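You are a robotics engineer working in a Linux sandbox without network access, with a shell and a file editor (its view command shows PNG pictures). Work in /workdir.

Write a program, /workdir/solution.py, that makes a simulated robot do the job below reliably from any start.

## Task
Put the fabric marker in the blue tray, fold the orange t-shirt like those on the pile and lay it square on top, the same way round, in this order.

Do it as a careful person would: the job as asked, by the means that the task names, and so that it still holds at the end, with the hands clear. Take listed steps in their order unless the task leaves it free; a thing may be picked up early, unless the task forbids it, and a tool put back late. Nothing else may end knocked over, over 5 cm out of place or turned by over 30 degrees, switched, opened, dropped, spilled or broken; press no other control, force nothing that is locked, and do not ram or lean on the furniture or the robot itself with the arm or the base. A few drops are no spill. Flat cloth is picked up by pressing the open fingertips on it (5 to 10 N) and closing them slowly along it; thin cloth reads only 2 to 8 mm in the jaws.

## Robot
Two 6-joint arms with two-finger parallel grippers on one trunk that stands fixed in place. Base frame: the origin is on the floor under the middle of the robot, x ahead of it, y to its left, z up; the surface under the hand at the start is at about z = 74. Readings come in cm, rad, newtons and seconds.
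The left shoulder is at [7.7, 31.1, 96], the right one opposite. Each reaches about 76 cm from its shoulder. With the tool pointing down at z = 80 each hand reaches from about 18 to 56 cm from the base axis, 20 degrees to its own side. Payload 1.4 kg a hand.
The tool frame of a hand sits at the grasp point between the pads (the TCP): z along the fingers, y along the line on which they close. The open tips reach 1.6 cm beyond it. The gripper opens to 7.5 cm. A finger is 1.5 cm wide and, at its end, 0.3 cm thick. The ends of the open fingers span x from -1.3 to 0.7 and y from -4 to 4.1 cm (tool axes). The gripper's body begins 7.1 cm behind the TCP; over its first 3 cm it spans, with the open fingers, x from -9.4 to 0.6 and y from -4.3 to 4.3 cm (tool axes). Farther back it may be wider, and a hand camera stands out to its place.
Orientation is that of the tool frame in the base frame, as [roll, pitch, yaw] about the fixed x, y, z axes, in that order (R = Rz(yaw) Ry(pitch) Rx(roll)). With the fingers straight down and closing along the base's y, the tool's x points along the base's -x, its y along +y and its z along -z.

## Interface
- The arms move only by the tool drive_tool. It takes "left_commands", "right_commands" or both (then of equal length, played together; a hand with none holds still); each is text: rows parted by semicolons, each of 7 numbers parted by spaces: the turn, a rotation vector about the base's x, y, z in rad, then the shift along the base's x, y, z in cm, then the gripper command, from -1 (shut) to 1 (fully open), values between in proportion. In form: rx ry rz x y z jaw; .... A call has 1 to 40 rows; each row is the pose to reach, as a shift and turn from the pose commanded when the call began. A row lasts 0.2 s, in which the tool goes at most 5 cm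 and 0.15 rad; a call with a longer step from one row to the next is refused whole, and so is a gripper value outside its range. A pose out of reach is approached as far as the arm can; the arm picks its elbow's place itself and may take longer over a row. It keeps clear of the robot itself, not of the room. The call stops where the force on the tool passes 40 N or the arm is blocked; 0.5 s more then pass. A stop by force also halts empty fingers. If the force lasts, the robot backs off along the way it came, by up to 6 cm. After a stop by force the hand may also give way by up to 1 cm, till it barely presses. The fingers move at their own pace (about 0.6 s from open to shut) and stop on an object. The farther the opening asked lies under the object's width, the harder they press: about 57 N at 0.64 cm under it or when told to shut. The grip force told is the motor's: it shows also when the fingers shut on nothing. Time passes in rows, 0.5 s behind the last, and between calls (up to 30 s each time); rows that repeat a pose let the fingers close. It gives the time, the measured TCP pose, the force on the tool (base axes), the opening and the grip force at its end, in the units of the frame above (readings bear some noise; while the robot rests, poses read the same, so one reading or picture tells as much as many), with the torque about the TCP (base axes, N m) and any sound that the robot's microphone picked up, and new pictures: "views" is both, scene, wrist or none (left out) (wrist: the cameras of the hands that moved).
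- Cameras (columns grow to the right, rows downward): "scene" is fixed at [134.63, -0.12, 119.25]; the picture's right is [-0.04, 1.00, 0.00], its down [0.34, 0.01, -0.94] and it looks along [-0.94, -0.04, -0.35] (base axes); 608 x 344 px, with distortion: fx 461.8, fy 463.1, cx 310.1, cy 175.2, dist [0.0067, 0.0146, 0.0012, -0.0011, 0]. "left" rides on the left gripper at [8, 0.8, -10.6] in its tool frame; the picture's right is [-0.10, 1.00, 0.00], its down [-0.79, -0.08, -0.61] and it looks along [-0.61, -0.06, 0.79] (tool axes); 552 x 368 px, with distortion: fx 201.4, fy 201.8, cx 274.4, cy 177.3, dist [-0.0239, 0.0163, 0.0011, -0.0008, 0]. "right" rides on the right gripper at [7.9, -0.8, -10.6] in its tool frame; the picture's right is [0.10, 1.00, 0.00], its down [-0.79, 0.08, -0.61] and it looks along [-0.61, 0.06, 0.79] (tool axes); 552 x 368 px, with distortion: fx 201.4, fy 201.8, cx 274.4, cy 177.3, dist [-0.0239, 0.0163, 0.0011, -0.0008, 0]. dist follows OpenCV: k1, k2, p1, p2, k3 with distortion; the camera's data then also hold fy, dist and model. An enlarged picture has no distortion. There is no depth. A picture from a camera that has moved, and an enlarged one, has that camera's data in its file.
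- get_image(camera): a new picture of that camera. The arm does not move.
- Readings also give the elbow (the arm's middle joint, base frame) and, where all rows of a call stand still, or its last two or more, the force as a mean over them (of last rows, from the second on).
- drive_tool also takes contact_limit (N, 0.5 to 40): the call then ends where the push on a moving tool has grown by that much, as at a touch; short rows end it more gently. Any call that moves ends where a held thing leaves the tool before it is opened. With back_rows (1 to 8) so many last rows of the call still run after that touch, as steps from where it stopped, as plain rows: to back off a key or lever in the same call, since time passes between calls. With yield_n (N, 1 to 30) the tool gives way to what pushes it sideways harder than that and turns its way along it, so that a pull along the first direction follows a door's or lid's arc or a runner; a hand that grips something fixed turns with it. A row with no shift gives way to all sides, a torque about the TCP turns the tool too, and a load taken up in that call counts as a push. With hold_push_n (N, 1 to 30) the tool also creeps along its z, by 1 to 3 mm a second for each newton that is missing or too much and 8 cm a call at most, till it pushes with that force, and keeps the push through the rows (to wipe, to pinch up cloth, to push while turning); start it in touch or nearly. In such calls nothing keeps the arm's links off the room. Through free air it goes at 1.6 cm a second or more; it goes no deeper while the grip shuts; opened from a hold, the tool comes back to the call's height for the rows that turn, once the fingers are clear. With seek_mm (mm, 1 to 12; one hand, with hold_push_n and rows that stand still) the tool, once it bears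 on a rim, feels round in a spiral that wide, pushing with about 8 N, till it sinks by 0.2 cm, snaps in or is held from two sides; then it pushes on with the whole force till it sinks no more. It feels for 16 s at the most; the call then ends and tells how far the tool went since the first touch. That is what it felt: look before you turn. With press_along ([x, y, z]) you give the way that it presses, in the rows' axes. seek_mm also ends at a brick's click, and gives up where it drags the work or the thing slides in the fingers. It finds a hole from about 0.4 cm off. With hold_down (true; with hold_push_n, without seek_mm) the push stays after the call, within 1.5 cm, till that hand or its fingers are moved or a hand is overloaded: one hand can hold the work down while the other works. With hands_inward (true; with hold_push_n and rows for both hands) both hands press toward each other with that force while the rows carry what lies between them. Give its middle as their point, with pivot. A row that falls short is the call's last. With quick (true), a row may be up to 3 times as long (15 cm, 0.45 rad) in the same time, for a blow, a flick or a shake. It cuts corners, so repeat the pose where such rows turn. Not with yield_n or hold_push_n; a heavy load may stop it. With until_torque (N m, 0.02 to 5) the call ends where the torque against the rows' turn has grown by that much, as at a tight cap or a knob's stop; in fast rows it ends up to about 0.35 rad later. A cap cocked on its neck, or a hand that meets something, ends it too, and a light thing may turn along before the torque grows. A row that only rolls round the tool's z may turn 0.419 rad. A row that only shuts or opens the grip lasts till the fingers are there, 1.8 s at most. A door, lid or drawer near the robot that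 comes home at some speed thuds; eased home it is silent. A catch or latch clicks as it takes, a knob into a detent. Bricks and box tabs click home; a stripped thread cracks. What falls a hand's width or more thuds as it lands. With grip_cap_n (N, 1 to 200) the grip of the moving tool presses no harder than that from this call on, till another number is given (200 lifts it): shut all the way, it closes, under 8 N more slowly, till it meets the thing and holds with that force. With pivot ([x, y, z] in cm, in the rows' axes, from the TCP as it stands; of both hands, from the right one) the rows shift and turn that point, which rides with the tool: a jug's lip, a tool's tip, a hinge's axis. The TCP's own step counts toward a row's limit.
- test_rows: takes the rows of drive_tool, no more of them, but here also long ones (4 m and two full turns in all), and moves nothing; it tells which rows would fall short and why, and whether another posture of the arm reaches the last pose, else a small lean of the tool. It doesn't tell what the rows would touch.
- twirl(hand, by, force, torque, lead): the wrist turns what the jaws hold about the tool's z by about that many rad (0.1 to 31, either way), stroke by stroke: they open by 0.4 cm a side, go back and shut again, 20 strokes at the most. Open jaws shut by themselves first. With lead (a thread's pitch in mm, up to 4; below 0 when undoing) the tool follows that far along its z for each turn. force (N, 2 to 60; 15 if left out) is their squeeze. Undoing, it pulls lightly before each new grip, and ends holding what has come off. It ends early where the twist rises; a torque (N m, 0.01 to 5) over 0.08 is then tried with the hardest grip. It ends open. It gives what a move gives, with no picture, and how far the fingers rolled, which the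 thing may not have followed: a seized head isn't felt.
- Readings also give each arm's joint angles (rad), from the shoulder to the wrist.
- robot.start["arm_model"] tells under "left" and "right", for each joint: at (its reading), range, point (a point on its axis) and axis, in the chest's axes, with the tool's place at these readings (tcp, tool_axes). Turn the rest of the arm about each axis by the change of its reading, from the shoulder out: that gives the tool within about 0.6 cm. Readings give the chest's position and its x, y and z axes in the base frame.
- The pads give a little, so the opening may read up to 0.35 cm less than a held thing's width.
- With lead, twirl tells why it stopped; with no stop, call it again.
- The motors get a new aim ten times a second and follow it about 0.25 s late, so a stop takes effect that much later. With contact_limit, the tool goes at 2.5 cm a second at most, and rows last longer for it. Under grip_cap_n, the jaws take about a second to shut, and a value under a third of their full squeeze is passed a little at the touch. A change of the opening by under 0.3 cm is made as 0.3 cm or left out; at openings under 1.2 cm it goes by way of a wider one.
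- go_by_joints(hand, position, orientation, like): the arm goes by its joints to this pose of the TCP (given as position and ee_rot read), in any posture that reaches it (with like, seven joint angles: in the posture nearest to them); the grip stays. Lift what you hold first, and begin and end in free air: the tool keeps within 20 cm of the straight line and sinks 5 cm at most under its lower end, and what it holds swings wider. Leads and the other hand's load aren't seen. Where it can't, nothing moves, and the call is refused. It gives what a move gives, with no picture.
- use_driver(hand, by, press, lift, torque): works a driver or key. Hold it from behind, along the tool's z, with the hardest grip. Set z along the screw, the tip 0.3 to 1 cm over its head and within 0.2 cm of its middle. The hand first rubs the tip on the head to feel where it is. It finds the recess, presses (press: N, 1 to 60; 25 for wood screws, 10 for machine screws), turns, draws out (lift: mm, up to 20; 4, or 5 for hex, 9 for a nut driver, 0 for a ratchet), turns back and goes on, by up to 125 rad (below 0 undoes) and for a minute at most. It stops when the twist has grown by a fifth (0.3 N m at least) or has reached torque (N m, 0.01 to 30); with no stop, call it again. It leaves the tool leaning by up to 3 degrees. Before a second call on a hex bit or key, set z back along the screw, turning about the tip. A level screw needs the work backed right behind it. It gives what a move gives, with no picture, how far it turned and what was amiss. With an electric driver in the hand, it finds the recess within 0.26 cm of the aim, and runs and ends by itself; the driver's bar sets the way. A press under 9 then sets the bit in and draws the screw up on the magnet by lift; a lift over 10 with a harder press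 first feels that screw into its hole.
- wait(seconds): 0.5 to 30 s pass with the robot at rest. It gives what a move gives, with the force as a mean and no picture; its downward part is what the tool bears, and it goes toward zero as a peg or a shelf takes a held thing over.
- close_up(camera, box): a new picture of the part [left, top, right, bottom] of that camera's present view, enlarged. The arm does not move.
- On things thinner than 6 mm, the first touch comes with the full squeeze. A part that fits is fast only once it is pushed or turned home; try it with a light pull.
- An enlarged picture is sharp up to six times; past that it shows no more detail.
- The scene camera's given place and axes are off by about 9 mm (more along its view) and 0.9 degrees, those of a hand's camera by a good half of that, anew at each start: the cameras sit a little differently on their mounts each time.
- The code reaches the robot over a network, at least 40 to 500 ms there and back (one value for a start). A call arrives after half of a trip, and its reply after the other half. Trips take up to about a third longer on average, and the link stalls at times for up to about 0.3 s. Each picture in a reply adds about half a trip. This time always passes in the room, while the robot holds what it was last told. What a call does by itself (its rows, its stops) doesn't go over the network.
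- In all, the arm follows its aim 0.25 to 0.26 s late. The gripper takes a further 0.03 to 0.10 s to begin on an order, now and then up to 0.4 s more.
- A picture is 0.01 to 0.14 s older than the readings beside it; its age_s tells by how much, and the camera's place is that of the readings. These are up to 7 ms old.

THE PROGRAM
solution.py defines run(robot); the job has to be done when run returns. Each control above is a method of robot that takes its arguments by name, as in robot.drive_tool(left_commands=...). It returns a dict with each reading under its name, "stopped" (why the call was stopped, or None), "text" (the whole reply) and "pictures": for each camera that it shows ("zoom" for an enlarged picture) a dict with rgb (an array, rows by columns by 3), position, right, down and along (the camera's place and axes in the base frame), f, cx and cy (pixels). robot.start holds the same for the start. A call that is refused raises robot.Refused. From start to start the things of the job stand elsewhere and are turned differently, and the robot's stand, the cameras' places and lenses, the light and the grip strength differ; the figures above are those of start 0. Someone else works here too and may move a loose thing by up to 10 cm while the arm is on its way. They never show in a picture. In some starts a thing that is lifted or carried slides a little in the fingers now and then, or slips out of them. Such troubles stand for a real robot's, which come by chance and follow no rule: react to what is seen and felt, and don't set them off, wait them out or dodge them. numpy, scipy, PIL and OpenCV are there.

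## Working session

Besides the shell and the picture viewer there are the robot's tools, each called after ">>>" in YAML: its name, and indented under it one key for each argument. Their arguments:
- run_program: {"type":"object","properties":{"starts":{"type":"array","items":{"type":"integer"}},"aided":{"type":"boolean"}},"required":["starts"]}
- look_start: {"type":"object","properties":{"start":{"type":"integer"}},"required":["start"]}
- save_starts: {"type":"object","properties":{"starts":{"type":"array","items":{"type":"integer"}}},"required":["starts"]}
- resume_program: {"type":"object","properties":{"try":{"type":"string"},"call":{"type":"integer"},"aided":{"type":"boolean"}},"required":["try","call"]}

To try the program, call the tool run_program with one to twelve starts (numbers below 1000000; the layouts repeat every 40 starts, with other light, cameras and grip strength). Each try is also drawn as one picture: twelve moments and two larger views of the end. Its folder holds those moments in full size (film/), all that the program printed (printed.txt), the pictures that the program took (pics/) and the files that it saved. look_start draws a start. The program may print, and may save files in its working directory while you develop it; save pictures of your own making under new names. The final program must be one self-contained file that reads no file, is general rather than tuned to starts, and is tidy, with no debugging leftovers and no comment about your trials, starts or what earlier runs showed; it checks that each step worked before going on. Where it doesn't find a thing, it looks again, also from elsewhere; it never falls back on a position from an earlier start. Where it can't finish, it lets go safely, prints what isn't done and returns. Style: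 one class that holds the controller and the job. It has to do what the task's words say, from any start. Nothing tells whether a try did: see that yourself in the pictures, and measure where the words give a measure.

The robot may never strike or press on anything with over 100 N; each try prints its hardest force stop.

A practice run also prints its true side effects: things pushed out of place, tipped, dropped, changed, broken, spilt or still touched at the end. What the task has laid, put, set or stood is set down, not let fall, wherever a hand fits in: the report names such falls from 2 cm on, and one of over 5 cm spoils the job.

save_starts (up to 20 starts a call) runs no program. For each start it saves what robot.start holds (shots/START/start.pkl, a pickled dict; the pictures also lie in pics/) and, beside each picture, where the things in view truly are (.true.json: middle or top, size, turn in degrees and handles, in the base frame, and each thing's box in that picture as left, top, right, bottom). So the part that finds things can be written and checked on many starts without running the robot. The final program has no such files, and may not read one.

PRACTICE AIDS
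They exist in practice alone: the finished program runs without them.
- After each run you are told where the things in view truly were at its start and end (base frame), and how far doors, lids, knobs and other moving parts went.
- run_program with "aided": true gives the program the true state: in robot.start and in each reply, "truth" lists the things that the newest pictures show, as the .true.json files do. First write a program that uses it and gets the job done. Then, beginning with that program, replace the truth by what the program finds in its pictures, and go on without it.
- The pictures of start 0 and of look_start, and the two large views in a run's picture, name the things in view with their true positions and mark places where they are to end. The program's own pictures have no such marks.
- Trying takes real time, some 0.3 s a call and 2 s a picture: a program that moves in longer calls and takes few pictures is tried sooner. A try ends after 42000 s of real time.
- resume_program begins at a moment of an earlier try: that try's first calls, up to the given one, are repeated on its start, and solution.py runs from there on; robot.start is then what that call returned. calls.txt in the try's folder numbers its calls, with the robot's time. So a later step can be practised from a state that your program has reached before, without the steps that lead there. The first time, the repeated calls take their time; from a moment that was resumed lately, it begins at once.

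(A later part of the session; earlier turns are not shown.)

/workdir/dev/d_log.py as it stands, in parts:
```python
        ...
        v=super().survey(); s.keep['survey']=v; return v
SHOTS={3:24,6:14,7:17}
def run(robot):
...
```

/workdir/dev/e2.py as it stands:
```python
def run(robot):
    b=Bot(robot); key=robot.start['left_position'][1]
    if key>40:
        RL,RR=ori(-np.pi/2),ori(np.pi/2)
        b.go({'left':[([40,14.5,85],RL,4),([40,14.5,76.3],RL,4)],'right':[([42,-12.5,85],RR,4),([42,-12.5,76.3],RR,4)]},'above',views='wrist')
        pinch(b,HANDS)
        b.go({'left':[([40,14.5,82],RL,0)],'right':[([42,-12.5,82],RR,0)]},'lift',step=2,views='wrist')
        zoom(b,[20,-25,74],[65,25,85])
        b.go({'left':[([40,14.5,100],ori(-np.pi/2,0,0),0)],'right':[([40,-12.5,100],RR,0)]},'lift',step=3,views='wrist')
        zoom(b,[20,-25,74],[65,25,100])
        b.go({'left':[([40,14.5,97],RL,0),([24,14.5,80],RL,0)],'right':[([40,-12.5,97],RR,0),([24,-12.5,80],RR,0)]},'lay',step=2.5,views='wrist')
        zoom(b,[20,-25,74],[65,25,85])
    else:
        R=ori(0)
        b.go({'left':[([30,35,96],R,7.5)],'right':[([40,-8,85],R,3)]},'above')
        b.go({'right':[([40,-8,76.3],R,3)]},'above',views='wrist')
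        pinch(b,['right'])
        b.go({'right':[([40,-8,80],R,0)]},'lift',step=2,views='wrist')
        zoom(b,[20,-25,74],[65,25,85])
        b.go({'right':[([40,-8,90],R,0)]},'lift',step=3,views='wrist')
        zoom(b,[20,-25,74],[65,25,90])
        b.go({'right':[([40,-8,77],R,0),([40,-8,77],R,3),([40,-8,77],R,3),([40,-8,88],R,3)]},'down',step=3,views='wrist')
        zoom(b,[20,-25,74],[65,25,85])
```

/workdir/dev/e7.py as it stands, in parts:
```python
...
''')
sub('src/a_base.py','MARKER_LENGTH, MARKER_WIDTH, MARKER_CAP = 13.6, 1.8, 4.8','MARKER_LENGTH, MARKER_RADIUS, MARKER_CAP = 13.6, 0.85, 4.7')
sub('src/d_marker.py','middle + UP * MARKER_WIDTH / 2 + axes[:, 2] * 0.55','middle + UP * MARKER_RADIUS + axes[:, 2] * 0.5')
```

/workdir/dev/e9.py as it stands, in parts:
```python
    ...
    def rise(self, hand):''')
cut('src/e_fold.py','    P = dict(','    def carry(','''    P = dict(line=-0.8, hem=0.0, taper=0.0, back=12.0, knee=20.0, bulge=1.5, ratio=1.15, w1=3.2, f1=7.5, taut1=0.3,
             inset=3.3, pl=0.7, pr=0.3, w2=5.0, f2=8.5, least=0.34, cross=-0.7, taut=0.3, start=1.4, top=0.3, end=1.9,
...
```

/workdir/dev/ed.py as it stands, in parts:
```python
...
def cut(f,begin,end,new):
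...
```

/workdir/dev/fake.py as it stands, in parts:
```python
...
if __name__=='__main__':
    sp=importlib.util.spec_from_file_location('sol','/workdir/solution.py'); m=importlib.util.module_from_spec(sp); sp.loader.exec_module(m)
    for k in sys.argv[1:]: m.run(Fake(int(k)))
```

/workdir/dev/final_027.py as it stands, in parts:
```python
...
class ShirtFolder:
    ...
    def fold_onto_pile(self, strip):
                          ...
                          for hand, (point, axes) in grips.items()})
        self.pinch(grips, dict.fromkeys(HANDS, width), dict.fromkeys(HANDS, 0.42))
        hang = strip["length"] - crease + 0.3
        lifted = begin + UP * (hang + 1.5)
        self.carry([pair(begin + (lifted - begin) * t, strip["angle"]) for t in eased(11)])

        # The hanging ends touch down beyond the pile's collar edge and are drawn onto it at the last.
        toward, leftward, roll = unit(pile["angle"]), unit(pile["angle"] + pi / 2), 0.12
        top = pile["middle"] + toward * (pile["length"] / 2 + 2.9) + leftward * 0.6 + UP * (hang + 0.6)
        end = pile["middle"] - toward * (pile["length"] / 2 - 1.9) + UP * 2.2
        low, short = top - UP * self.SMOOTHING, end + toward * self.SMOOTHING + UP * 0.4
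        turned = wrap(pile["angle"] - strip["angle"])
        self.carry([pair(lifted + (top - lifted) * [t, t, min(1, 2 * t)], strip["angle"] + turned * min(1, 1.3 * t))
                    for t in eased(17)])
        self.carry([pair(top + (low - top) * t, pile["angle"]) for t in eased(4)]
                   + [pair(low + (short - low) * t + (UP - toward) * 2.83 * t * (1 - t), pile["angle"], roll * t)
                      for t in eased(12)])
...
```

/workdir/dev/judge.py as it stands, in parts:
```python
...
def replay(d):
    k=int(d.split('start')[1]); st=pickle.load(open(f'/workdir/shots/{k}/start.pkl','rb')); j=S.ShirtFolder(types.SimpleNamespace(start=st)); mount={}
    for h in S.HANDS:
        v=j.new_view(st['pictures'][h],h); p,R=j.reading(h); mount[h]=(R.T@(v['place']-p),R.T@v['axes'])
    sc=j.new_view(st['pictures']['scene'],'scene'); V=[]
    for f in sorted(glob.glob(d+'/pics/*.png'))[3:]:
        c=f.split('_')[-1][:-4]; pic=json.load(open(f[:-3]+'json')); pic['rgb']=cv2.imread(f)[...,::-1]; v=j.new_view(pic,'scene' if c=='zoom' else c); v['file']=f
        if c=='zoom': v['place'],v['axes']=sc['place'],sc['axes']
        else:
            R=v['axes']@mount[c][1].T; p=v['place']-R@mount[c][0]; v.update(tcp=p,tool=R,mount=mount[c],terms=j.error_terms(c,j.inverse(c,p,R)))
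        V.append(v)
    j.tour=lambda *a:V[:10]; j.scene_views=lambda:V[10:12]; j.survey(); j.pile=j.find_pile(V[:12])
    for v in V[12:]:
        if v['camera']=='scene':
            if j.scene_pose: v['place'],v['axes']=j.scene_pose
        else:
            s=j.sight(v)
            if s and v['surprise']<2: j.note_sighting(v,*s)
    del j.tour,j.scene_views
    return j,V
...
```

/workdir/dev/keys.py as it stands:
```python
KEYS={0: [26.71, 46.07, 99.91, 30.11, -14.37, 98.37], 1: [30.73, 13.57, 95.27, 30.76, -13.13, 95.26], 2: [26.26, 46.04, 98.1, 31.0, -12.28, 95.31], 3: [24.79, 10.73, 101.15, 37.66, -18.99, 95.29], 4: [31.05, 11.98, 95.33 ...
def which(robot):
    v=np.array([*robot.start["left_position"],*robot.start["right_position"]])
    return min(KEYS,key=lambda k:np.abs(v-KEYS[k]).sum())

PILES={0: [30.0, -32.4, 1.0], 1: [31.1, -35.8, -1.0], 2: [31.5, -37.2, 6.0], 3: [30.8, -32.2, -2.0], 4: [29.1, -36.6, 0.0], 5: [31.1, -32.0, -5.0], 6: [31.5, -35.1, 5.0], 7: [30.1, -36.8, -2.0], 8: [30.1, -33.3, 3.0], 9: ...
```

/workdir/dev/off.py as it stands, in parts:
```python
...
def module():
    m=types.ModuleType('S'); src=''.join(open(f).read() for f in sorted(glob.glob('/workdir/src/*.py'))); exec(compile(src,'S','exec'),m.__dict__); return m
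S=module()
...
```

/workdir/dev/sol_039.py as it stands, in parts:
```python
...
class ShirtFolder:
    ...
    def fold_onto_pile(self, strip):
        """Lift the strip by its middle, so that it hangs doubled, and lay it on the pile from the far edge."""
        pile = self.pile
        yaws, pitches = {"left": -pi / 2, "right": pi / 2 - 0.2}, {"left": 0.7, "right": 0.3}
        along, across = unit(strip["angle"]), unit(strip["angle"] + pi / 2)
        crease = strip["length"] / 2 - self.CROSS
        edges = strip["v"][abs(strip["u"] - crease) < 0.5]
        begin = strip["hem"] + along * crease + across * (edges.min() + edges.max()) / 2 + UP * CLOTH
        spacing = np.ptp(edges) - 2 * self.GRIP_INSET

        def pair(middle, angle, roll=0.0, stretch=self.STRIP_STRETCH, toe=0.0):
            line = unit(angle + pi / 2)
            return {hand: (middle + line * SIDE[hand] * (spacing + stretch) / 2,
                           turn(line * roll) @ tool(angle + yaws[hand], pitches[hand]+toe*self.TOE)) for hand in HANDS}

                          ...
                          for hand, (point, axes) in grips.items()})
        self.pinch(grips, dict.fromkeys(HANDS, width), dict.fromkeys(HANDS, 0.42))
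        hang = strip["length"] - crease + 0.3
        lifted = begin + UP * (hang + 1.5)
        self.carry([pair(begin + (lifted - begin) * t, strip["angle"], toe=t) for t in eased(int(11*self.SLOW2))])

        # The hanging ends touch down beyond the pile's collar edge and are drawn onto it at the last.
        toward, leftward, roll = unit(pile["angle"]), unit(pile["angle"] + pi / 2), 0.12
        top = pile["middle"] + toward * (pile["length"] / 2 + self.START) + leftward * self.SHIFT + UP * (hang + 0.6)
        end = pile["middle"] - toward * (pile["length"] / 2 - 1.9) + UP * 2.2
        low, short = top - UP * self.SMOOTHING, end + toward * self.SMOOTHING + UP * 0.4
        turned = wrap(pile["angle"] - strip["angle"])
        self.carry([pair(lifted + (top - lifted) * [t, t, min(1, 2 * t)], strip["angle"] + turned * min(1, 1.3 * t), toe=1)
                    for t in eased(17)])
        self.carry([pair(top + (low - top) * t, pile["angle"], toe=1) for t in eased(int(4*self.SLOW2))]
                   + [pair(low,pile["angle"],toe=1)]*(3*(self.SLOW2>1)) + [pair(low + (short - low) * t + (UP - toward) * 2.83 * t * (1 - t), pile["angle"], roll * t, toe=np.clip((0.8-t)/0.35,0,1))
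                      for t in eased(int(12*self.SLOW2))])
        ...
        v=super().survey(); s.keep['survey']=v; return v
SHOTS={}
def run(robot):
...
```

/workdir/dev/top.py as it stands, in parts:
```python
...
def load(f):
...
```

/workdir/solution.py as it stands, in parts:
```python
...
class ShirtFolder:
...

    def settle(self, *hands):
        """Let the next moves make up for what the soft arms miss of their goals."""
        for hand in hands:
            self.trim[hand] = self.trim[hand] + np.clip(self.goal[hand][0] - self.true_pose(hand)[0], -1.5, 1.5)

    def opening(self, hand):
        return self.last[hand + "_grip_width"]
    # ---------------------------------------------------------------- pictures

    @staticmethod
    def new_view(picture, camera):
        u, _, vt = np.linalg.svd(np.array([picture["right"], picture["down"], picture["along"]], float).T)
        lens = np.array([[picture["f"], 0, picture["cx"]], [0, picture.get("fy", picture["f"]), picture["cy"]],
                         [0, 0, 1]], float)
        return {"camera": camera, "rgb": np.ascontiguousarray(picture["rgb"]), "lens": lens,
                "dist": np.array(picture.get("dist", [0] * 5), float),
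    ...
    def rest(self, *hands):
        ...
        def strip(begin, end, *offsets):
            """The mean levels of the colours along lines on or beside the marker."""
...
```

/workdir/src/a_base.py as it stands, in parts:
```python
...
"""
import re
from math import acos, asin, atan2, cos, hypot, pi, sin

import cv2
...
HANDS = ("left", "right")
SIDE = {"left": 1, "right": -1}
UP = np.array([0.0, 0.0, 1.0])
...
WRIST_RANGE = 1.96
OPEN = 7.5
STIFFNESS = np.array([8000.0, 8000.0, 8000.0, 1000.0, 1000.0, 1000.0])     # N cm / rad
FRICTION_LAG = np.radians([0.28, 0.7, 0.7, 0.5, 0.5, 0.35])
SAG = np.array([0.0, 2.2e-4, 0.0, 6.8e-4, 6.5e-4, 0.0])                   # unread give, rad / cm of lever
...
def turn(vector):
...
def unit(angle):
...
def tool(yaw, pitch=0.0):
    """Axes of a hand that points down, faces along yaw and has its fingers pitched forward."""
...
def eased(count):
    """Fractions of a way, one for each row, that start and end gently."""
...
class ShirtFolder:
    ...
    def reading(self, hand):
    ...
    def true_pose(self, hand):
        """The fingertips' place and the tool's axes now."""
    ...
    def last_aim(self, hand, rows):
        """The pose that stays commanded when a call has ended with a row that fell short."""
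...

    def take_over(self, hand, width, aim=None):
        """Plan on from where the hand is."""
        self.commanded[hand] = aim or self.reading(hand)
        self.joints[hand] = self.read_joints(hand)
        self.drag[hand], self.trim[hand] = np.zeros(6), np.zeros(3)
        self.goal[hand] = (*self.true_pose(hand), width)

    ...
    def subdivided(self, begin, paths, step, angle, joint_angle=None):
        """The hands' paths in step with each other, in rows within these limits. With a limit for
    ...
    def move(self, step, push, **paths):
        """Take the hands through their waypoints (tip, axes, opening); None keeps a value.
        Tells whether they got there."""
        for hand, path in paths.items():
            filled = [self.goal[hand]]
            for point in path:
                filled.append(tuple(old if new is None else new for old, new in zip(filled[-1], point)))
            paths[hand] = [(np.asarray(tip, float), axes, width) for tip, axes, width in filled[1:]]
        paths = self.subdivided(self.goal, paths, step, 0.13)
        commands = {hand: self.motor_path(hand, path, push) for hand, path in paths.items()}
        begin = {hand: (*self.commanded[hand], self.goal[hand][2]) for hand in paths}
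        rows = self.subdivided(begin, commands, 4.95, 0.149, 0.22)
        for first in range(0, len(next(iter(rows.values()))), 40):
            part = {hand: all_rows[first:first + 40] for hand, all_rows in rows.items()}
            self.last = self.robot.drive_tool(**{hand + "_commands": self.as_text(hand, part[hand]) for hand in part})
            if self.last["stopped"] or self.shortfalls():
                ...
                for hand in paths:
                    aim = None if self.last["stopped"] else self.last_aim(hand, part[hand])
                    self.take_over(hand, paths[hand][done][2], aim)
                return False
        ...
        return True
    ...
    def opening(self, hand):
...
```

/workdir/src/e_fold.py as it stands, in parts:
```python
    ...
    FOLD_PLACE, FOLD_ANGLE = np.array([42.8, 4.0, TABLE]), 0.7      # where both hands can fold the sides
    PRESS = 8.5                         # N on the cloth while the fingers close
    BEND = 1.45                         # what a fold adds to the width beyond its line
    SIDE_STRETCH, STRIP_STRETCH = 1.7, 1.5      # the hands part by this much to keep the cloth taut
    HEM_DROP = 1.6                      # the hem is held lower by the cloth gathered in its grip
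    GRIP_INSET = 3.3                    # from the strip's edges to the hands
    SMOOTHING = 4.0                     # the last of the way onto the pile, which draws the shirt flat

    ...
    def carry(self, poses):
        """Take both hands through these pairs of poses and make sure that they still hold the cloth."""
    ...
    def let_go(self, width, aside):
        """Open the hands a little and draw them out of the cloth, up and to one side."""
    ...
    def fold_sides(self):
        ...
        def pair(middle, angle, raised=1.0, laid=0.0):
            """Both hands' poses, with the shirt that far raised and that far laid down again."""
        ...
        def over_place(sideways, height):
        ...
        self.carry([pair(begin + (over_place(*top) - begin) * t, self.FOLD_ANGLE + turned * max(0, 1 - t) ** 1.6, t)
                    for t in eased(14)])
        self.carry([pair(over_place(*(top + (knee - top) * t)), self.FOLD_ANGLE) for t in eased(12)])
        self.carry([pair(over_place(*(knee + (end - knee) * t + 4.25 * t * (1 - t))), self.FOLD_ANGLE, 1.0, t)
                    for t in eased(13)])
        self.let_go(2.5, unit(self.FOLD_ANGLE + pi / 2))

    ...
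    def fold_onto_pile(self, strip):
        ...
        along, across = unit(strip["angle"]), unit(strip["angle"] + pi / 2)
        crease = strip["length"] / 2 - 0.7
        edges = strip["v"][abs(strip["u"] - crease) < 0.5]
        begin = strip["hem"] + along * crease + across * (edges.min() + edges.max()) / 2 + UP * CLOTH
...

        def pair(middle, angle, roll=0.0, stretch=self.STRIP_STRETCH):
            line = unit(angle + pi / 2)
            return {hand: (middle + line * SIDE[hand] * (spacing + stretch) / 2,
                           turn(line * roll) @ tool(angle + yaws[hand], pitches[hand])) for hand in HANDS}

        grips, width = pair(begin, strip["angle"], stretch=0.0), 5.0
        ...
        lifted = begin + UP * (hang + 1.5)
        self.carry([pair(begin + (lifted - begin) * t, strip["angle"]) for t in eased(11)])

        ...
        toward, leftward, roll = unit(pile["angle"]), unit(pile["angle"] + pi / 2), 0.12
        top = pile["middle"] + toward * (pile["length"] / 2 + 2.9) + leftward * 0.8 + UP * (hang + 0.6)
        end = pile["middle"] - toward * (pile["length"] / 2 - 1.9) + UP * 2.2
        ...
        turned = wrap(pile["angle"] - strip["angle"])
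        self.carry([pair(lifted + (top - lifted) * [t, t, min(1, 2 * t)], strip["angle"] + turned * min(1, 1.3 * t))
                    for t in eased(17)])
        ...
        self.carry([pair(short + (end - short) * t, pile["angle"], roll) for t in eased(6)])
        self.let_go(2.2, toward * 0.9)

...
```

```bash
cd /workdir; cat dev/ed.py; python3 - <<'EOF'
def sub(f,a,b):
    s=open(f).read(); assert s.count(a)==1,a; open(f,'w').write(s.replace(a,b))
A='src/a_base.py'; E='src/e_fold.py'
sub(A,'OPEN = 7.5\n','OPEN = 7.5\nSTILL_ROWS = 4                          # end a long move, in which an arm may have begun to sway\n')
sub(A,'''        rows = self.subdivided(begin, commands, 4.95, 0.149, 0.22)
''','''        rows = self.subdivided(begin, commands, 4.95, 0.149, 0.22)
        if any(np.linalg.norm(path[-1][0] - self.goal[hand][0]) > 10 for hand, path in paths.items()):
            rows = {hand: own + own[-1:] * STILL_ROWS for hand, own in rows.items()}
''')
sub(A,'''                    aim = None if self.last["stopped"] else self.last_aim(hand, part[hand])
''','''                    aim = self.aim_after_stop(hand) if self.last["stopped"] else self.last_aim(hand, part[hand])
''')
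sub(A,'''    def take_over(self, hand, width, aim=None):
''','''    def aim_after_stop(self, hand):
        """The pose that is commanded after a stop. A blocked arm may have swayed on, so it is told that pose anew."""
        if "blocked" in self.last["stopped"]:
            with suppress(self.robot.Refused):
                self.robot.go_by_joints(hand=hand, position=self.last[hand + "_position"],
                                        orientation=self.last[hand + "_ee_rot"], like=self.last[hand + "_joint angles"])
        return self.reading(hand)

    def take_over(self, hand, width, aim=None):
''')
sub(A,'import re\n','import re\nfrom contextlib import suppress\n')
EOF
cat > dev/d_sway.py <<'EOF'

np.set_printoptions(precision=1,suppress=True,linewidth=220,sign=' ',floatmode='fixed')
def run(robot):
    global STILL_ROWS
    j=ShirtFolder(robot); out=open('out.txt','w',buffering=1)
    def log(tag):
        print(tag.ljust(8),'t=%.1f'%j.last['t'],*[x for h in HANDS for x in('d',j.reading(h)[0]-j.commanded[h][0],'g',j.true_pose(h)[0]-j.goal[h][0],'w%.1f'%j.opening(h))],str(j.last['stopped'] or '')[:60],file=out)
    j.rest('left','right')
    P,A,half,spacing=j.FOLD_PLACE+UP*6,j.FOLD_ANGLE,7.5,39.
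    def pose(middle,laid=0.0):
        along=unit(A)
        return {h:(middle+along*SIDE[h]*(spacing+1.7)/2,turn(-along*.3*laid)@tool(A+{'left':0,'right':-.45}[h],.03+.31*SIDE[h]),0.) for h in HANDS}
    def go(tag,ps): j.move(4.4,0.,**{h:[p[h] for p in ps] for h in HANDS}); log(tag)
    op=lambda s,h:P+unit(A+pi/2)*s+UP*h
    knee=np.array([-12.,2*half+.6-5]); end=np.array([half-.7,1.3]); arc=lambda t:pose(op(*(knee+(end-knee)*t+4.25*t*(1-t))),t)
    go('first',[pose(op(0,14))])
    for n,part,still in [(20,.83,4),(13,.83,4),(22,.83,4),(18,.8,4),(20,.83,3),(13,1,0),(20,.83,4),(13,1,0),(20,.83,4)]:
        STILL_ROWS=4; go('knee',[arc(0)]); STILL_ROWS=still
        go('arc%d'%n,[arc(part*t) for t in eased(n)])
        go(' last',[arc(part+(1-part)*t) for t in eased(6)] if part<1 else [arc(1)])
EOF
cat src/*.py dev/d_sway.py > solution.py
```

```text
def sub(f,*pairs):
    f='/workdir/'+f; s=open(f).read()
    for a,b in zip(pairs[::2],pairs[1::2]):
        assert s.count(a)==1,(f,a,s.count(a)); s=s.replace(a,b)
    open(f,'w').write(s)
def cut(f,begin,end,new):
    f='/workdir/'+f; s=open(f).read(); a=s.index(begin); b=s.index(end,a) if end else len(s); open(f,'w').write(s[:a]+new+s[b:])
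```

>>> run_program:
  starts: [203,95]

```text
start 203: the program ran to its end; ended at 125 s after 39 calls; force stops 0; side effects: none; picture: runs/044_start203/film.png
truly, at the start (base frame, cm): fabric marker middle [37.6, 32.4, 74.8], turned 11.0 degrees; blue tray top [60.4, -40.7, 74.4], turned -66.0 degrees; orange t-shirt middle [42.8, 1.0, 74.2], its own corners (two of the hem, then the upper outer ends) [[18.5, 16.0, 74.2], [20.9, -17.2, 74.2], [56.0, -23.3, 74.3], [52.5, 27.0, 74.3]], the middle of its top edge [63.1, 2.5, 74.2], 100% lying open; folded orange t-shirt middle [30.8, -32.2, 79.2], turned -92.0 degrees; folded orange t-shirt middle [30.7, -32.3, 77.1], turned -91.0 degrees; folded orange t-shirt middle [31.2, -33.1, 75.0], turned -93.0 degrees
truly, at the end (base frame, cm): fabric marker middle [37.6, 32.4, 74.8], turned 11.0 degrees; blue tray top [60.4, -40.7, 74.4], turned -66.0 degrees; orange t-shirt middle [42.8, 1.0, 74.2], its own corners (two of the hem, then the upper outer ends) [[18.5, 16.0, 74.2], [20.9, -17.2, 74.2], [56.0, -23.3, 74.3], [52.5, 27.0, 74.3]], the middle of its top edge [63.1, 2.5, 74.2], 100% lying open; folded orange t-shirt middle [30.8, -32.2, 79.2], turned -92.0 degrees; folded orange t-shirt middle [30.7, -32.3, 77.1], turned -91.0 degrees; folded orange t-shirt middle [31.2, -33.1, 75.0], turned -93.0 degrees

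start 95: the program ran to its end; ended at 112 s after 29 calls; force stops 0; side effects: none; picture: runs/044_start95/film.png
truly, at the start (base frame, cm): fabric marker middle [40.8, 28.8, 74.8], turned 2.0 degrees; blue tray top [59.4, -40.0, 74.4], turned -115.0 degrees; orange t-shirt middle [42.8, 1.0, 74.2], its own corners (two of the hem, then the upper outer ends) [[18.5, 16.0, 74.2], [20.9, -17.2, 74.2], [56.0, -23.3, 74.3], [52.5, 27.0, 74.3]], the middle of its top edge [63.1, 2.5, 74.2], 100% lying open; folded orange t-shirt middle [31.3, -31.3, 79.2], turned -85.0 degrees; folded orange t-shirt middle [31.4, -30.9, 77.1], turned -84.0 degrees; folded orange t-shirt middle [32.1, -31.6, 75.0], turned -86.0 degrees
truly, at the end (base frame, cm): fabric marker middle [40.8, 28.8, 74.8], turned 2.0 degrees; blue tray top [59.4, -40.0, 74.4], turned -115.0 degrees; orange t-shirt middle [42.8, 1.0, 74.2], its own corners (two of the hem, then the upper outer ends) [[18.5, 16.0, 74.2], [20.9, -17.2, 74.2], [56.0, -23.3, 74.3], [52.5, 27.0, 74.3]], the middle of its top edge [63.1, 2.5, 74.2], 100% lying open; folded orange t-shirt middle [31.3, -31.3, 79.2], turned -85.0 degrees; folded orange t-shirt middle [31.4, -30.9, 77.1], turned -84.0 degrees; folded orange t-shirt middle [32.1, -31.6, 75.0], turned -86.0 degrees
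```

```bash
cd /workdir; cat src/*.py > solution.py; for s in 203 95; do echo == $s; cat runs/044_start$s/out.txt | cut -c1-170; done; grep go_by runs/044_start203/calls.txt
```

```text
== 203
first    t=8.2 d [-0.3  0.3 -1.5] g [-0.1  0.1 -1.7] w0.0 d [-0.2 -0.4  0.3] g [-0.1  0.0  0.2] w0.0 
knee     t=11.5 d [-0.2  0.3 -0.5] g [-0.2  0.2 -0.9] w0.0 d [-0.5  0.2  0.4] g [ 0.0  0.1  0.1] w0.0 
arc20    t=17.4 d [-0.3 -0.1 -0.2] g [-0.4 -0.0  0.1] w0.0 d [-0.1  0.0  0.5] g [-0.2 -0.2 -0.1] w0.0 
 last    t=19.6 d [-0.2 -0.2 -0.8] g [-0.3 -0.1 -0.5] w0.0 d [-0.1 -0.2  0.3] g [ 0.1  0.2  0.0] w0.0 
knee     t=23.8 d [-0.2  0.3 -1.8] g [-0.3  0.2 -2.2] w0.0 d [ 0.0  0.1  0.1] g [ 0.1  0.1  0.0] w0.0 
arc13    t=28.3 d [-0.5 -0.1 -0.6] g [-0.6  0.1 -0.3] w0.0 d [-0.0 -0.0  0.5] g [-0.2 -0.2 -0.1] w0.0 
 last    t=30.4 d [-0.3 -0.1 -0.7] g [-0.4  0.0 -0.4] w0.0 d [-0.2 -0.3  0.3] g [ 0.1  0.1  0.0] w0.0 
knee     t=35.1 d [ 0.0  0.0  0.0] g [ 0.0  0.0  0.0] w0.0 d [ 0.0  0.0  0.0] g [ 0.0  0.0  0.0] w0.0 stopped in row 17 (left hand): the arm was blocked; the comm
arc22    t=44.6 d [-1.2  0.0 -1.8] g [-1.3  0.2 -1.5] w0.0 d [-0.1 -0.2  0.4] g [-0.2 -0.4 -0.2] w0.0 
 last    t=46.7 d [-0.2 -0.1 -0.7] g [-0.3 -0.0 -0.4] w0.0 d [-0.2 -0.3  0.4] g [ 0.1  0.1  0.1] w0.0 
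knee     t=51.0 d [-0.1  0.2 -1.0] g [-0.2  0.1 -1.4] w0.0 d [ 0.0  0.1  0.1] g [ 0.1  0.1  0.0] w0.0 
arc18    t=56.9 d [ 0.0  0.0  0.0] g [ 0.0  0.0  0.0] w0.0 d [ 0.0  0.0  0.0] g [ 0.0  0.0  0.0] w0.0 stopped in row 22 (left hand): the arm was blocked; the comm
 last    t=60.9 d [-0.1 -0.1 -0.6] g [-0.1  0.0 -0.3] w0.0 d [-0.2 -0.2  0.4] g [ 0.0  0.2  0.1] w0.0 
knee     t=65.2 d [-0.3  0.3 -2.0] g [-0.4  0.1 -2.4] w0.0 d [-0.0  0.1  0.1] g [ 0.1  0.1  0.0] w0.0 
arc20    t=71.0 d [-0.2 -0.1  0.3] g [-0.2  0.0  0.6] w0.0 d [-0.1 -0.2  0.5] g [-0.3 -0.3 -0.1] w0.0 
 last    t=73.0 d [-0.8  0.0 -1.4] g [-0.9  0.2 -1.1] w0.0 d [-0.2 -0.3  0.3] g [ 0.0  0.1 -0.0] w0.0 
knee     t=77.2 d [-0.3  0.2 -2.0] g [-0.4  0.1 -2.4] w0.0 d [-0.1  0.1  0.1] g [ 0.0  0.1  0.0] w0.0 
arc13    t=81.2 d [ 0.0  0.0  0.0] g [ 0.0  0.0  0.0] w0.0 d [ 0.0  0.0  0.0] g [ 0.0  0.0  0.0] w0.0 stopped in row 13 (left hand): the arm was blocked; the comm
 last    t=84.7 d [-0.4 -0.0 -0.7] g [ 0.3  0.0  0.2] w0.0 d [ 0.2  0.2  0.2] g [-0.0 -0.1 -0.0] w0.0 
knee     t=89.5 d [ 0.0  0.0  0.0] g [ 0.0  0.0  0.0] w0.0 d [ 0.0  0.0  0.0] g [ 0.0  0.0  0.0] w0.0 stopped in row 17 (left hand): the arm was blocked; the comm
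arc20    t=99.0 d [-0.3 -0.2  0.0] g [-0.3 -0.0  0.3] w0.0 d [-0.1 -0.2  0.5] g [-0.3 -0.4 -0.1] w0.0 
 last    t=101.0 d [-0.1 -0.1 -0.6] g [-0.2  0.1 -0.3] w0.0 d [-0.1 -0.2  0.4] g [ 0.2  0.2  0.0] w0.0 
knee     t=105.2 d [-0.3  0.3 -1.9] g [-0.4  0.2 -2.3] w0.0 d [-0.1  0.1  0.2] g [ 0.0  0.1  0.1] w0.0 
arc13    t=109.1 d [ 0.0  0.0  0.0] g [ 0.0  0.0  0.0] w0.0 d [ 0.0  0.0  0.0] g [ 0.0  0.0  0.0] w0.0 stopped in row 13 (left hand): the arm was blocked; the comm
 last    t=112.7 d [-0.5 -0.1 -1.1] g [ 0.1 -0.1 -0.1] w0.0 d [ 0.1  0.1 -0.0] g [-0.2 -0.2 -0.1] w0.0 
knee     t=116.9 d [-0.2  0.3 -1.0] g [-0.3  0.1 -1.4] w0.0 d [ 0.0  0.1  0.1] g [ 0.1  0.1  0.0] w0.0 
arc20    t=122.9 d [-0.2 -0.1 -0.1] g [-0.2  0.1  0.2] w0.0 d [-0.0 -0.1  0.4] g [-0.2 -0.3 -0.1] w0.0 
 last    t=124.9 d [-0.2 -0.1 -0.5] g [-0.3  0.0 -0.2] w0.0 d [-0.1 -0.3  0.4] g [ 0.1  0.0  0.1] w0.0 
== 95
first    t=8.1 d [ 0.1  0.2  0.1] g [ 0.4  0.0 -0.1] w0.0 d [-0.3 -0.5  0.2] g [-0.2 -0.1  0.1] w0.0 
knee     t=11.4 d [ 0.1  0.1  0.8] g [-0.0 -0.0  0.4] w0.0 d [-0.6  0.0  0.4] g [-0.1 -0.1  0.1] w0.0 
arc20    t=17.5 d [-1.0 -0.1 -1.4] g [-1.1  0.1 -1.2] w0.0 d [-0.2 -0.3  0.4] g [-0.3 -0.5 -0.2] w0.0 
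 last    t=19.7 d [-0.0 -0.1 -0.6] g [-0.1  0.1 -0.3] w0.0 d [-0.1 -0.2  0.3] g [ 0.2  0.2  0.0] w0.0 
knee     t=24.0 d [-0.1  0.3 -0.3] g [-0.2  0.1 -0.7] w0.0 d [-0.1  0.0 -0.2] g [-0.0  0.0 -0.3] w0.0 
arc13    t=28.6 d [-1.1  0.0 -1.7] g [-1.2  0.2 -1.4] w0.0 d [-0.1 -0.2  0.3] g [-0.3 -0.4 -0.2] w0.0 
 last    t=30.7 d [-0.1 -0.1 -0.6] g [-0.2  0.1 -0.4] w0.0 d [-0.1 -0.3  0.4] g [ 0.1  0.1  0.1] w0.0 
knee     t=35.1 d [ 0.1  0.2  1.2] g [ 0.1  0.1  0.8] w0.0 d [-0.0  0.1  0.1] g [ 0.1  0.1 -0.0] w0.0 
arc22    t=41.5 d [-0.6 -0.1 -1.1] g [-0.6  0.1 -0.8] w0.0 d [-0.2 -0.2  0.4] g [-0.4 -0.4 -0.2] w0.0 
 last    t=43.7 d [-0.1 -0.1 -0.6] g [-0.2 -0.0 -0.3] w0.0 d [-0.2 -0.2  0.3] g [ 0.1  0.2  0.0] w0.0 
knee     t=48.1 d [ 0.1  0.3  0.4] g [-0.0  0.1  0.1] w0.0 d [ 0.1 -0.0  0.0] g [ 0.2 -0.0 -0.0] w0.0 
arc18    t=53.5 d [-0.9  0.1 -1.5] g [-0.9  0.2 -1.2] w0.0 d [-0.0 -0.2  0.4] g [-0.3 -0.4 -0.2] w0.0 
 last    t=55.7 d [-0.3 -0.1 -0.5] g [-0.3 -0.0 -0.2] w0.0 d [-0.2 -0.4  0.4] g [ 0.1  0.0  0.0] w0.0 
knee     t=60.1 d [ 0.3  0.1  0.3] g [ 0.2 -0.0 -0.1] w0.0 d [-0.1  0.1 -0.0] g [-0.0  0.1 -0.1] w0.0 
arc20    t=66.0 d [-1.3  0.1 -1.9] g [-1.4  0.3 -1.6] w0.0 d [-0.1 -0.0  0.5] g [-0.3 -0.2 -0.0] w0.0 
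 last    t=68.2 d [-0.3 -0.0 -0.7] g [-0.3  0.1 -0.4] w0.0 d [-0.4 -0.3  0.3] g [-0.2  0.0  0.0] w0.0 
knee     t=72.5 d [ 0.2  0.1  1.2] g [ 0.2 -0.1  0.9] w0.0 d [ 0.1  0.0  0.1] g [ 0.1  0.0  0.0] w0.0 
arc13    t=76.2 d [-1.0 -0.1 -1.4] g [-1.1  0.1 -1.1] w0.0 d [-0.2 -0.2  0.3] g [ 0.0  0.2  0.0] w0.0 
 last    t=77.3 d [-1.2 -0.0 -1.5] g [-1.3  0.1 -1.3] w0.0 d [-0.2 -0.2  0.3] g [ 0.0  0.2 -0.0] w0.0 
knee     t=81.7 d [ 0.2  0.2  0.7] g [ 0.2  0.0  0.4] w0.0 d [-0.1  0.2  0.0] g [ 0.0  0.2 -0.0] w0.0 
arc20    t=87.9 d [-0.9  0.0 -1.4] g [-1.0  0.2 -1.1] w0.0 d [-0.1 -0.0  0.5] g [-0.3 -0.2 -0.1] w0.0 
 last    t=90.1 d [-0.3 -0.2 -0.6] g [-0.3 -0.0 -0.4] w0.0 d [-0.2 -0.4  0.4] g [-0.0  0.0  0.0] w0.0 
knee     t=94.5 d [ 0.1  0.1  0.1] g [ 0.1 -0.0 -0.3] w0.0 d [-0.1  0.1 -0.1] g [ 0.0  0.1 -0.2] w0.0 
arc13    t=98.2 d [-1.0  0.1 -1.4] g [-1.1  0.2 -1.1] w0.0 d [-0.3 -0.2  0.4] g [-0.1  0.2  0.1] w0.0 
 last    t=99.4 d [-0.9  0.1 -1.2] g [-1.0  0.2 -1.0] w0.0 d [-0.3 -0.2  0.4] g [-0.1  0.2  0.1] w0.0 
knee     t=103.8 d [ 0.1  0.1  0.6] g [ 0.0 -0.0  0.2] w0.0 d [ 0.1  0.1  0.0] g [ 0.2  0.1 -0.1] w0.0 
arc20    t=109.9 d [-1.0  0.0 -1.4] g [-1.1  0.1 -1.2] w0.0 d [-0.1 -0.1  0.5] g [-0.3 -0.3 -0.1] w0.0 
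 last    t=112.1 d [-0.1 -0.1 -0.6] g [-0.2  0.0 -0.4] w0.0 d [-0.2 -0.5  0.4] g [-0.0 -0.2  0.1] w0.0 
10 36.1 s go_by_joints
11 37.0 s go_by_joints
16 58.0 s go_by_joints
17 58.9 s go_by_joints
24 82.1 s go_by_joints
25 83.1 s go_by_joints
28 90.5 s go_by_joints
29 91.4 s go_by_joints
34 110.1 s go_by_joints
35 111.1 s go_by_joints
```

```bash
cd /workdir/dev; python3 - <<'EOF'
from ed import *
E='src/e_fold.py'
sub(E,'SIDE_STRETCH, STRIP_STRETCH = 1.7, 1.5 ','SIDE_STRETCH, STRIP_STRETCH = 1.7, 1.0 ',
'''    GRIP_INSET = 3.3                    # from the strip's edges to the hands
''','''    GRIP_INSET = 3.5                    # from the strip's edges to the hands
    TOE_IN = 0.25                       # the fingers point inward by this much while the strip hangs
''',
'''                    for t in eased(14)])
        self.carry([pair(over_place(*(top + (knee - top) * t)), self.FOLD_ANGLE) for t in eased(12)])
        self.carry([pair(over_place(*(knee + (end - knee) * t + 4.25 * t * (1 - t))), self.FOLD_ANGLE, 1.0, t)
                    for t in eased(13)])
''','''                    for t in eased(22)])
        self.carry([pair(over_place(*(top + (knee - top) * t)), self.FOLD_ANGLE) for t in eased(21)])
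        for stretch in (0.83 * eased(19), 0.83 + 0.17 * eased(6)):      # a halt keeps the arms from overshooting
            self.carry([pair(over_place(*(knee + (end - knee) * t + 4.25 * t * (1 - t))), self.FOLD_ANGLE, 1.0, t)
                        for t in stretch])
''',
'''        def pair(middle, angle, roll=0.0, stretch=self.STRIP_STRETCH):
            line = unit(angle + pi / 2)
            return {hand: (middle + line * SIDE[hand] * (spacing + stretch) / 2,
                           turn(line * roll) @ tool(angle + yaws[hand], pitches[hand])) for hand in HANDS}
''','''        def pair(middle, angle, hanging=0.0, roll=0.0, stretch=self.STRIP_STRETCH):
            line = unit(angle + pi / 2)
            return {hand: (middle + line * SIDE[hand] * (spacing + stretch) / 2,
                           turn(line * roll) @ tool(angle + yaws[hand], pitches[hand] + self.TOE_IN * hanging))
                    for hand in HANDS}
''',
'''strip["angle"]) for t in eased(11)])''','''strip["angle"], t) for t in eased(11)])''',
'leftward * 0.8 + UP','leftward * 0.6 + UP')
cut(E,'        self.carry([pair(lifted + (top - lifted)','        self.let_go(2.2','''        self.carry([pair(lifted + (top - lifted) * [t, t, min(1, 2 * t)], strip["angle"] + turned * min(1, 1.3 * t), 1)
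                    for t in eased(17)])

        def arc(t):
            return pair(low + (short - low) * t + (UP - toward) * 2.83 * t * (1 - t), pile["angle"],
                        np.clip((0.8 - t) / 0.35, 0, 1), roll * t)

        self.carry([pair(top + (low - top) * t, pile["angle"], 1) for t in eased(4)]
                   + [arc(0.9 * t) for t in eased(11)])
        self.settle(*HANDS)
        self.carry([arc(t) for t in (0.92, 0.96, 1.0)]
                   + [pair(short + (end - short) * t, pile["angle"], 0, roll) for t in eased(6)])
''')
EOF
cat > mkpb.py <<'EOF'
"""mkpb.py : dev build whose fold takes parameters from VAR, keyed by the start's readings"""
import pickle,sys,glob,numpy as np
def build(variants,extra=''):
    src=''.join(open(f).read() for f in sorted(glob.glob('/workdir/src/*.py')))
    def sub(a,b):
        nonlocal src
        assert src.count(a)==1,a
        src=src.replace(a,b)
    sub('    PRESS = 8.5 ','    SLOW1=1.0; LIFT=11; LAY=11; DROP=4; START=2.9; CROSS=0.7; SHIFT=0.6; GAP=1.5\n    PRESS = 8.5 ')
    sub('for t in eased(21)])','for t in eased(int(21*self.SLOW1))])')
    sub('0.83 * eased(19)','0.83 * eased(int(19*self.SLOW1))')
    sub('/ 2 - 0.7\n        edges','/ 2 - self.CROSS\n        edges')
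    sub('strip["angle"], t) for t in eased(11)])','strip["angle"], t) for t in eased(self.LIFT)])')
    sub('/ 2 + 2.9) + leftward * 0.6','/ 2 + self.START) + leftward * self.SHIFT')
    sub('pile["angle"], 1) for t in eased(4)]','pile["angle"], 1) for t in eased(self.DROP)]')
    sub('arc(0.9 * t) for t in eased(11)','arc(0.9 * t) for t in eased(self.LAY)')
    keys={}
    for k in variants:
        st=pickle.load(open(f'/workdir/shots/{k}/start.pkl','rb')); keys[k]=[*st['left_position'],*st['right_position'],*st['pictures']['scene']['position']]
    tail=f"\nKEYS={ {k:[float(x) for x in v] for k,v in keys.items()} }\nVAR={variants}\n"+'''def which(robot):
    s=robot.start; v=np.array([*s["left_position"],*s["right_position"],*s["pictures"]["scene"]["position"]])
    return min(KEYS,key=lambda k:np.abs(v-KEYS[k]).sum())
'''
    log=open('/workdir/dev/d_log.py').read().replace('SHOTS={3:24,6:14,7:17}','SHOTS={}')
    open('/workdir/solution.py','w').write(src+log+extra+tail); compile(src+log+extra+tail,'s','exec')
def pb(starts,F,sign=1):
    g=np.array([1,1,-1,1,1,1,-1,-1,-1,1,-1]); M=np.array([np.roll(g,i) for i in range(11)]+[-np.ones(11,int)])*sign
    return {k:{a:b for f,m in zip(F,row) for a,b in f[int(m>0)].items()} for k,row in zip(starts,M)}
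EOF
sed -n '/def fold_onto_pile/,/def look_at_pile/p' ../src/e_fold.py; awk 'length>120' ../src/*.py
```

```text
    def fold_onto_pile(self, strip):
        """Lift the strip by its middle, so that it hangs doubled, and lay it on the pile from the far edge."""
        pile = self.pile
        yaws, pitches = {"left": -pi / 2, "right": pi / 2 - 0.2}, {"left": 0.7, "right": 0.3}
        along, across = unit(strip["angle"]), unit(strip["angle"] + pi / 2)
        crease = strip["length"] / 2 - 0.7
        edges = strip["v"][abs(strip["u"] - crease) < 0.5]
        begin = strip["hem"] + along * crease + across * (edges.min() + edges.max()) / 2 + UP * CLOTH
        spacing = np.ptp(edges) - 2 * self.GRIP_INSET

        def pair(middle, angle, hanging=0.0, roll=0.0, stretch=self.STRIP_STRETCH):
            line = unit(angle + pi / 2)
            return {hand: (middle + line * SIDE[hand] * (spacing + stretch) / 2,
                           turn(line * roll) @ tool(angle + yaws[hand], pitches[hand] + self.TOE_IN * hanging))
                    for hand in HANDS}

        grips, width = pair(begin, strip["angle"], stretch=0.0), 5.0
        self.must_move(**{hand: [(point + UP * 8 + across * SIDE[hand] * 2, axes, width)]
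                          for hand, (point, axes) in grips.items()})
        self.pinch(grips, dict.fromkeys(HANDS, width), dict.fromkeys(HANDS, 0.42))
        hang = strip["length"] - crease + 0.3
        lifted = begin + UP * (hang + 1.5)
        self.carry([pair(begin + (lifted - begin) * t, strip["angle"], t) for t in eased(11)])

        # The hanging ends touch down beyond the pile's collar edge and are drawn onto it at the last.
        toward, leftward, roll = unit(pile["angle"]), unit(pile["angle"] + pi / 2), 0.12
        top = pile["middle"] + toward * (pile["length"] / 2 + 2.9) + leftward * 0.6 + UP * (hang + 0.6)
        end = pile["middle"] - toward * (pile["length"] / 2 - 1.9) + UP * 2.2
        low, short = top - UP * self.SMOOTHING, end + toward * self.SMOOTHING + UP * 0.4
        turned = wrap(pile["angle"] - strip["angle"])
        self.carry([pair(lifted + (top - lifted) * [t, t, min(1, 2 * t)], strip["angle"] + turned * min(1, 1.3 * t), 1)
                    for t in eased(17)])

        def arc(t):
            return pair(low + (short - low) * t + (UP - toward) * 2.83 * t * (1 - t), pile["angle"],
                        np.clip((0.8 - t) / 0.35, 0, 1), roll * t)

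        self.carry([pair(top + (low - top) * t, pile["angle"], 1) for t in eased(4)]
                   + [arc(0.9 * t) for t in eased(11)])
        self.settle(*HANDS)
        self.carry([arc(t) for t in (0.92, 0.96, 1.0)]
                   + [pair(short + (end - short) * t, pile["angle"], 0, roll) for t in eased(6)])
        self.let_go(2.2, toward * 0.9)

    def look_at_pile(self):
```

>>> save_starts:
  starts: [212,213,214,215,216,217,218,219,220,221,222,243]

```text
shots/212: start.pkl, pics/000_scene.true.json, pics/000_right.true.json, pics/000_left.true.json
shots/213: start.pkl, pics/000_scene.true.json, pics/000_right.true.json, pics/000_left.true.json
shots/214: start.pkl, pics/000_scene.true.json, pics/000_right.true.json, pics/000_left.true.json
shots/215: start.pkl, pics/000_scene.true.json, pics/000_right.true.json, pics/000_left.true.json
shots/216: start.pkl, pics/000_scene.true.json, pics/000_right.true.json, pics/000_left.true.json
shots/217: start.pkl, pics/000_scene.true.json, pics/000_right.true.json, pics/000_left.true.json
shots/218: start.pkl, pics/000_scene.true.json, pics/000_right.true.json, pics/000_left.true.json
shots/219: start.pkl, pics/000_scene.true.json, pics/000_right.true.json, pics/000_left.true.json
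shots/220: start.pkl, pics/000_scene.true.json, pics/000_right.true.json, pics/000_left.true.json
shots/221: start.pkl, pics/000_scene.true.json, pics/000_right.true.json, pics/000_left.true.json
shots/222: start.pkl, pics/000_scene.true.json, pics/000_right.true.json, pics/000_left.true.json
shots/243: start.pkl, pics/000_scene.true.json, pics/000_right.true.json, pics/000_left.true.json
```

```bash
cd /workdir/dev; python3 - <<'EOF'
from mkpb import *
F=[(dict(LIFT=11),dict(LIFT=7)),(dict(LAY=11,DROP=4),dict(LAY=8,DROP=3)),(dict(TOE_IN=.15),dict(TOE_IN=.35)),(dict(STRIP_STRETCH=.3),dict(STRIP_STRETCH=1.1)),
   (dict(SMOOTHING=4.,START=2.9),dict(SMOOTHING=5.,START=3.2)),(dict(SLOW1=1.),dict(SLOW1=1.4)),(dict(BEND=1.35),dict(BEND=1.6)),(dict(CROSS=.3),dict(CROSS=.7))]
V=pb([212,213,214,215,216,217,218,219,220,221,222,243],F); build(V); print(V[215],V[243])
EOF
```

```text
{'LIFT': 11, 'LAY': 8, 'DROP': 3, 'TOE_IN': 0.15, 'STRIP_STRETCH': 1.1, 'SMOOTHING': 5.0, 'START': 3.2, 'SLOW1': 1.0, 'BEND': 1.6, 'CROSS': 0.7} {'LIFT': 11, 'LAY': 11, 'DROP': 4, 'TOE_IN': 0.15, 'STRIP_STRETCH': 0.3, 'SMOOTHING': 4.0, 'START': 2.9, 'SLOW1': 1.0, 'BEND': 1.35, 'CROSS': 0.3}
```

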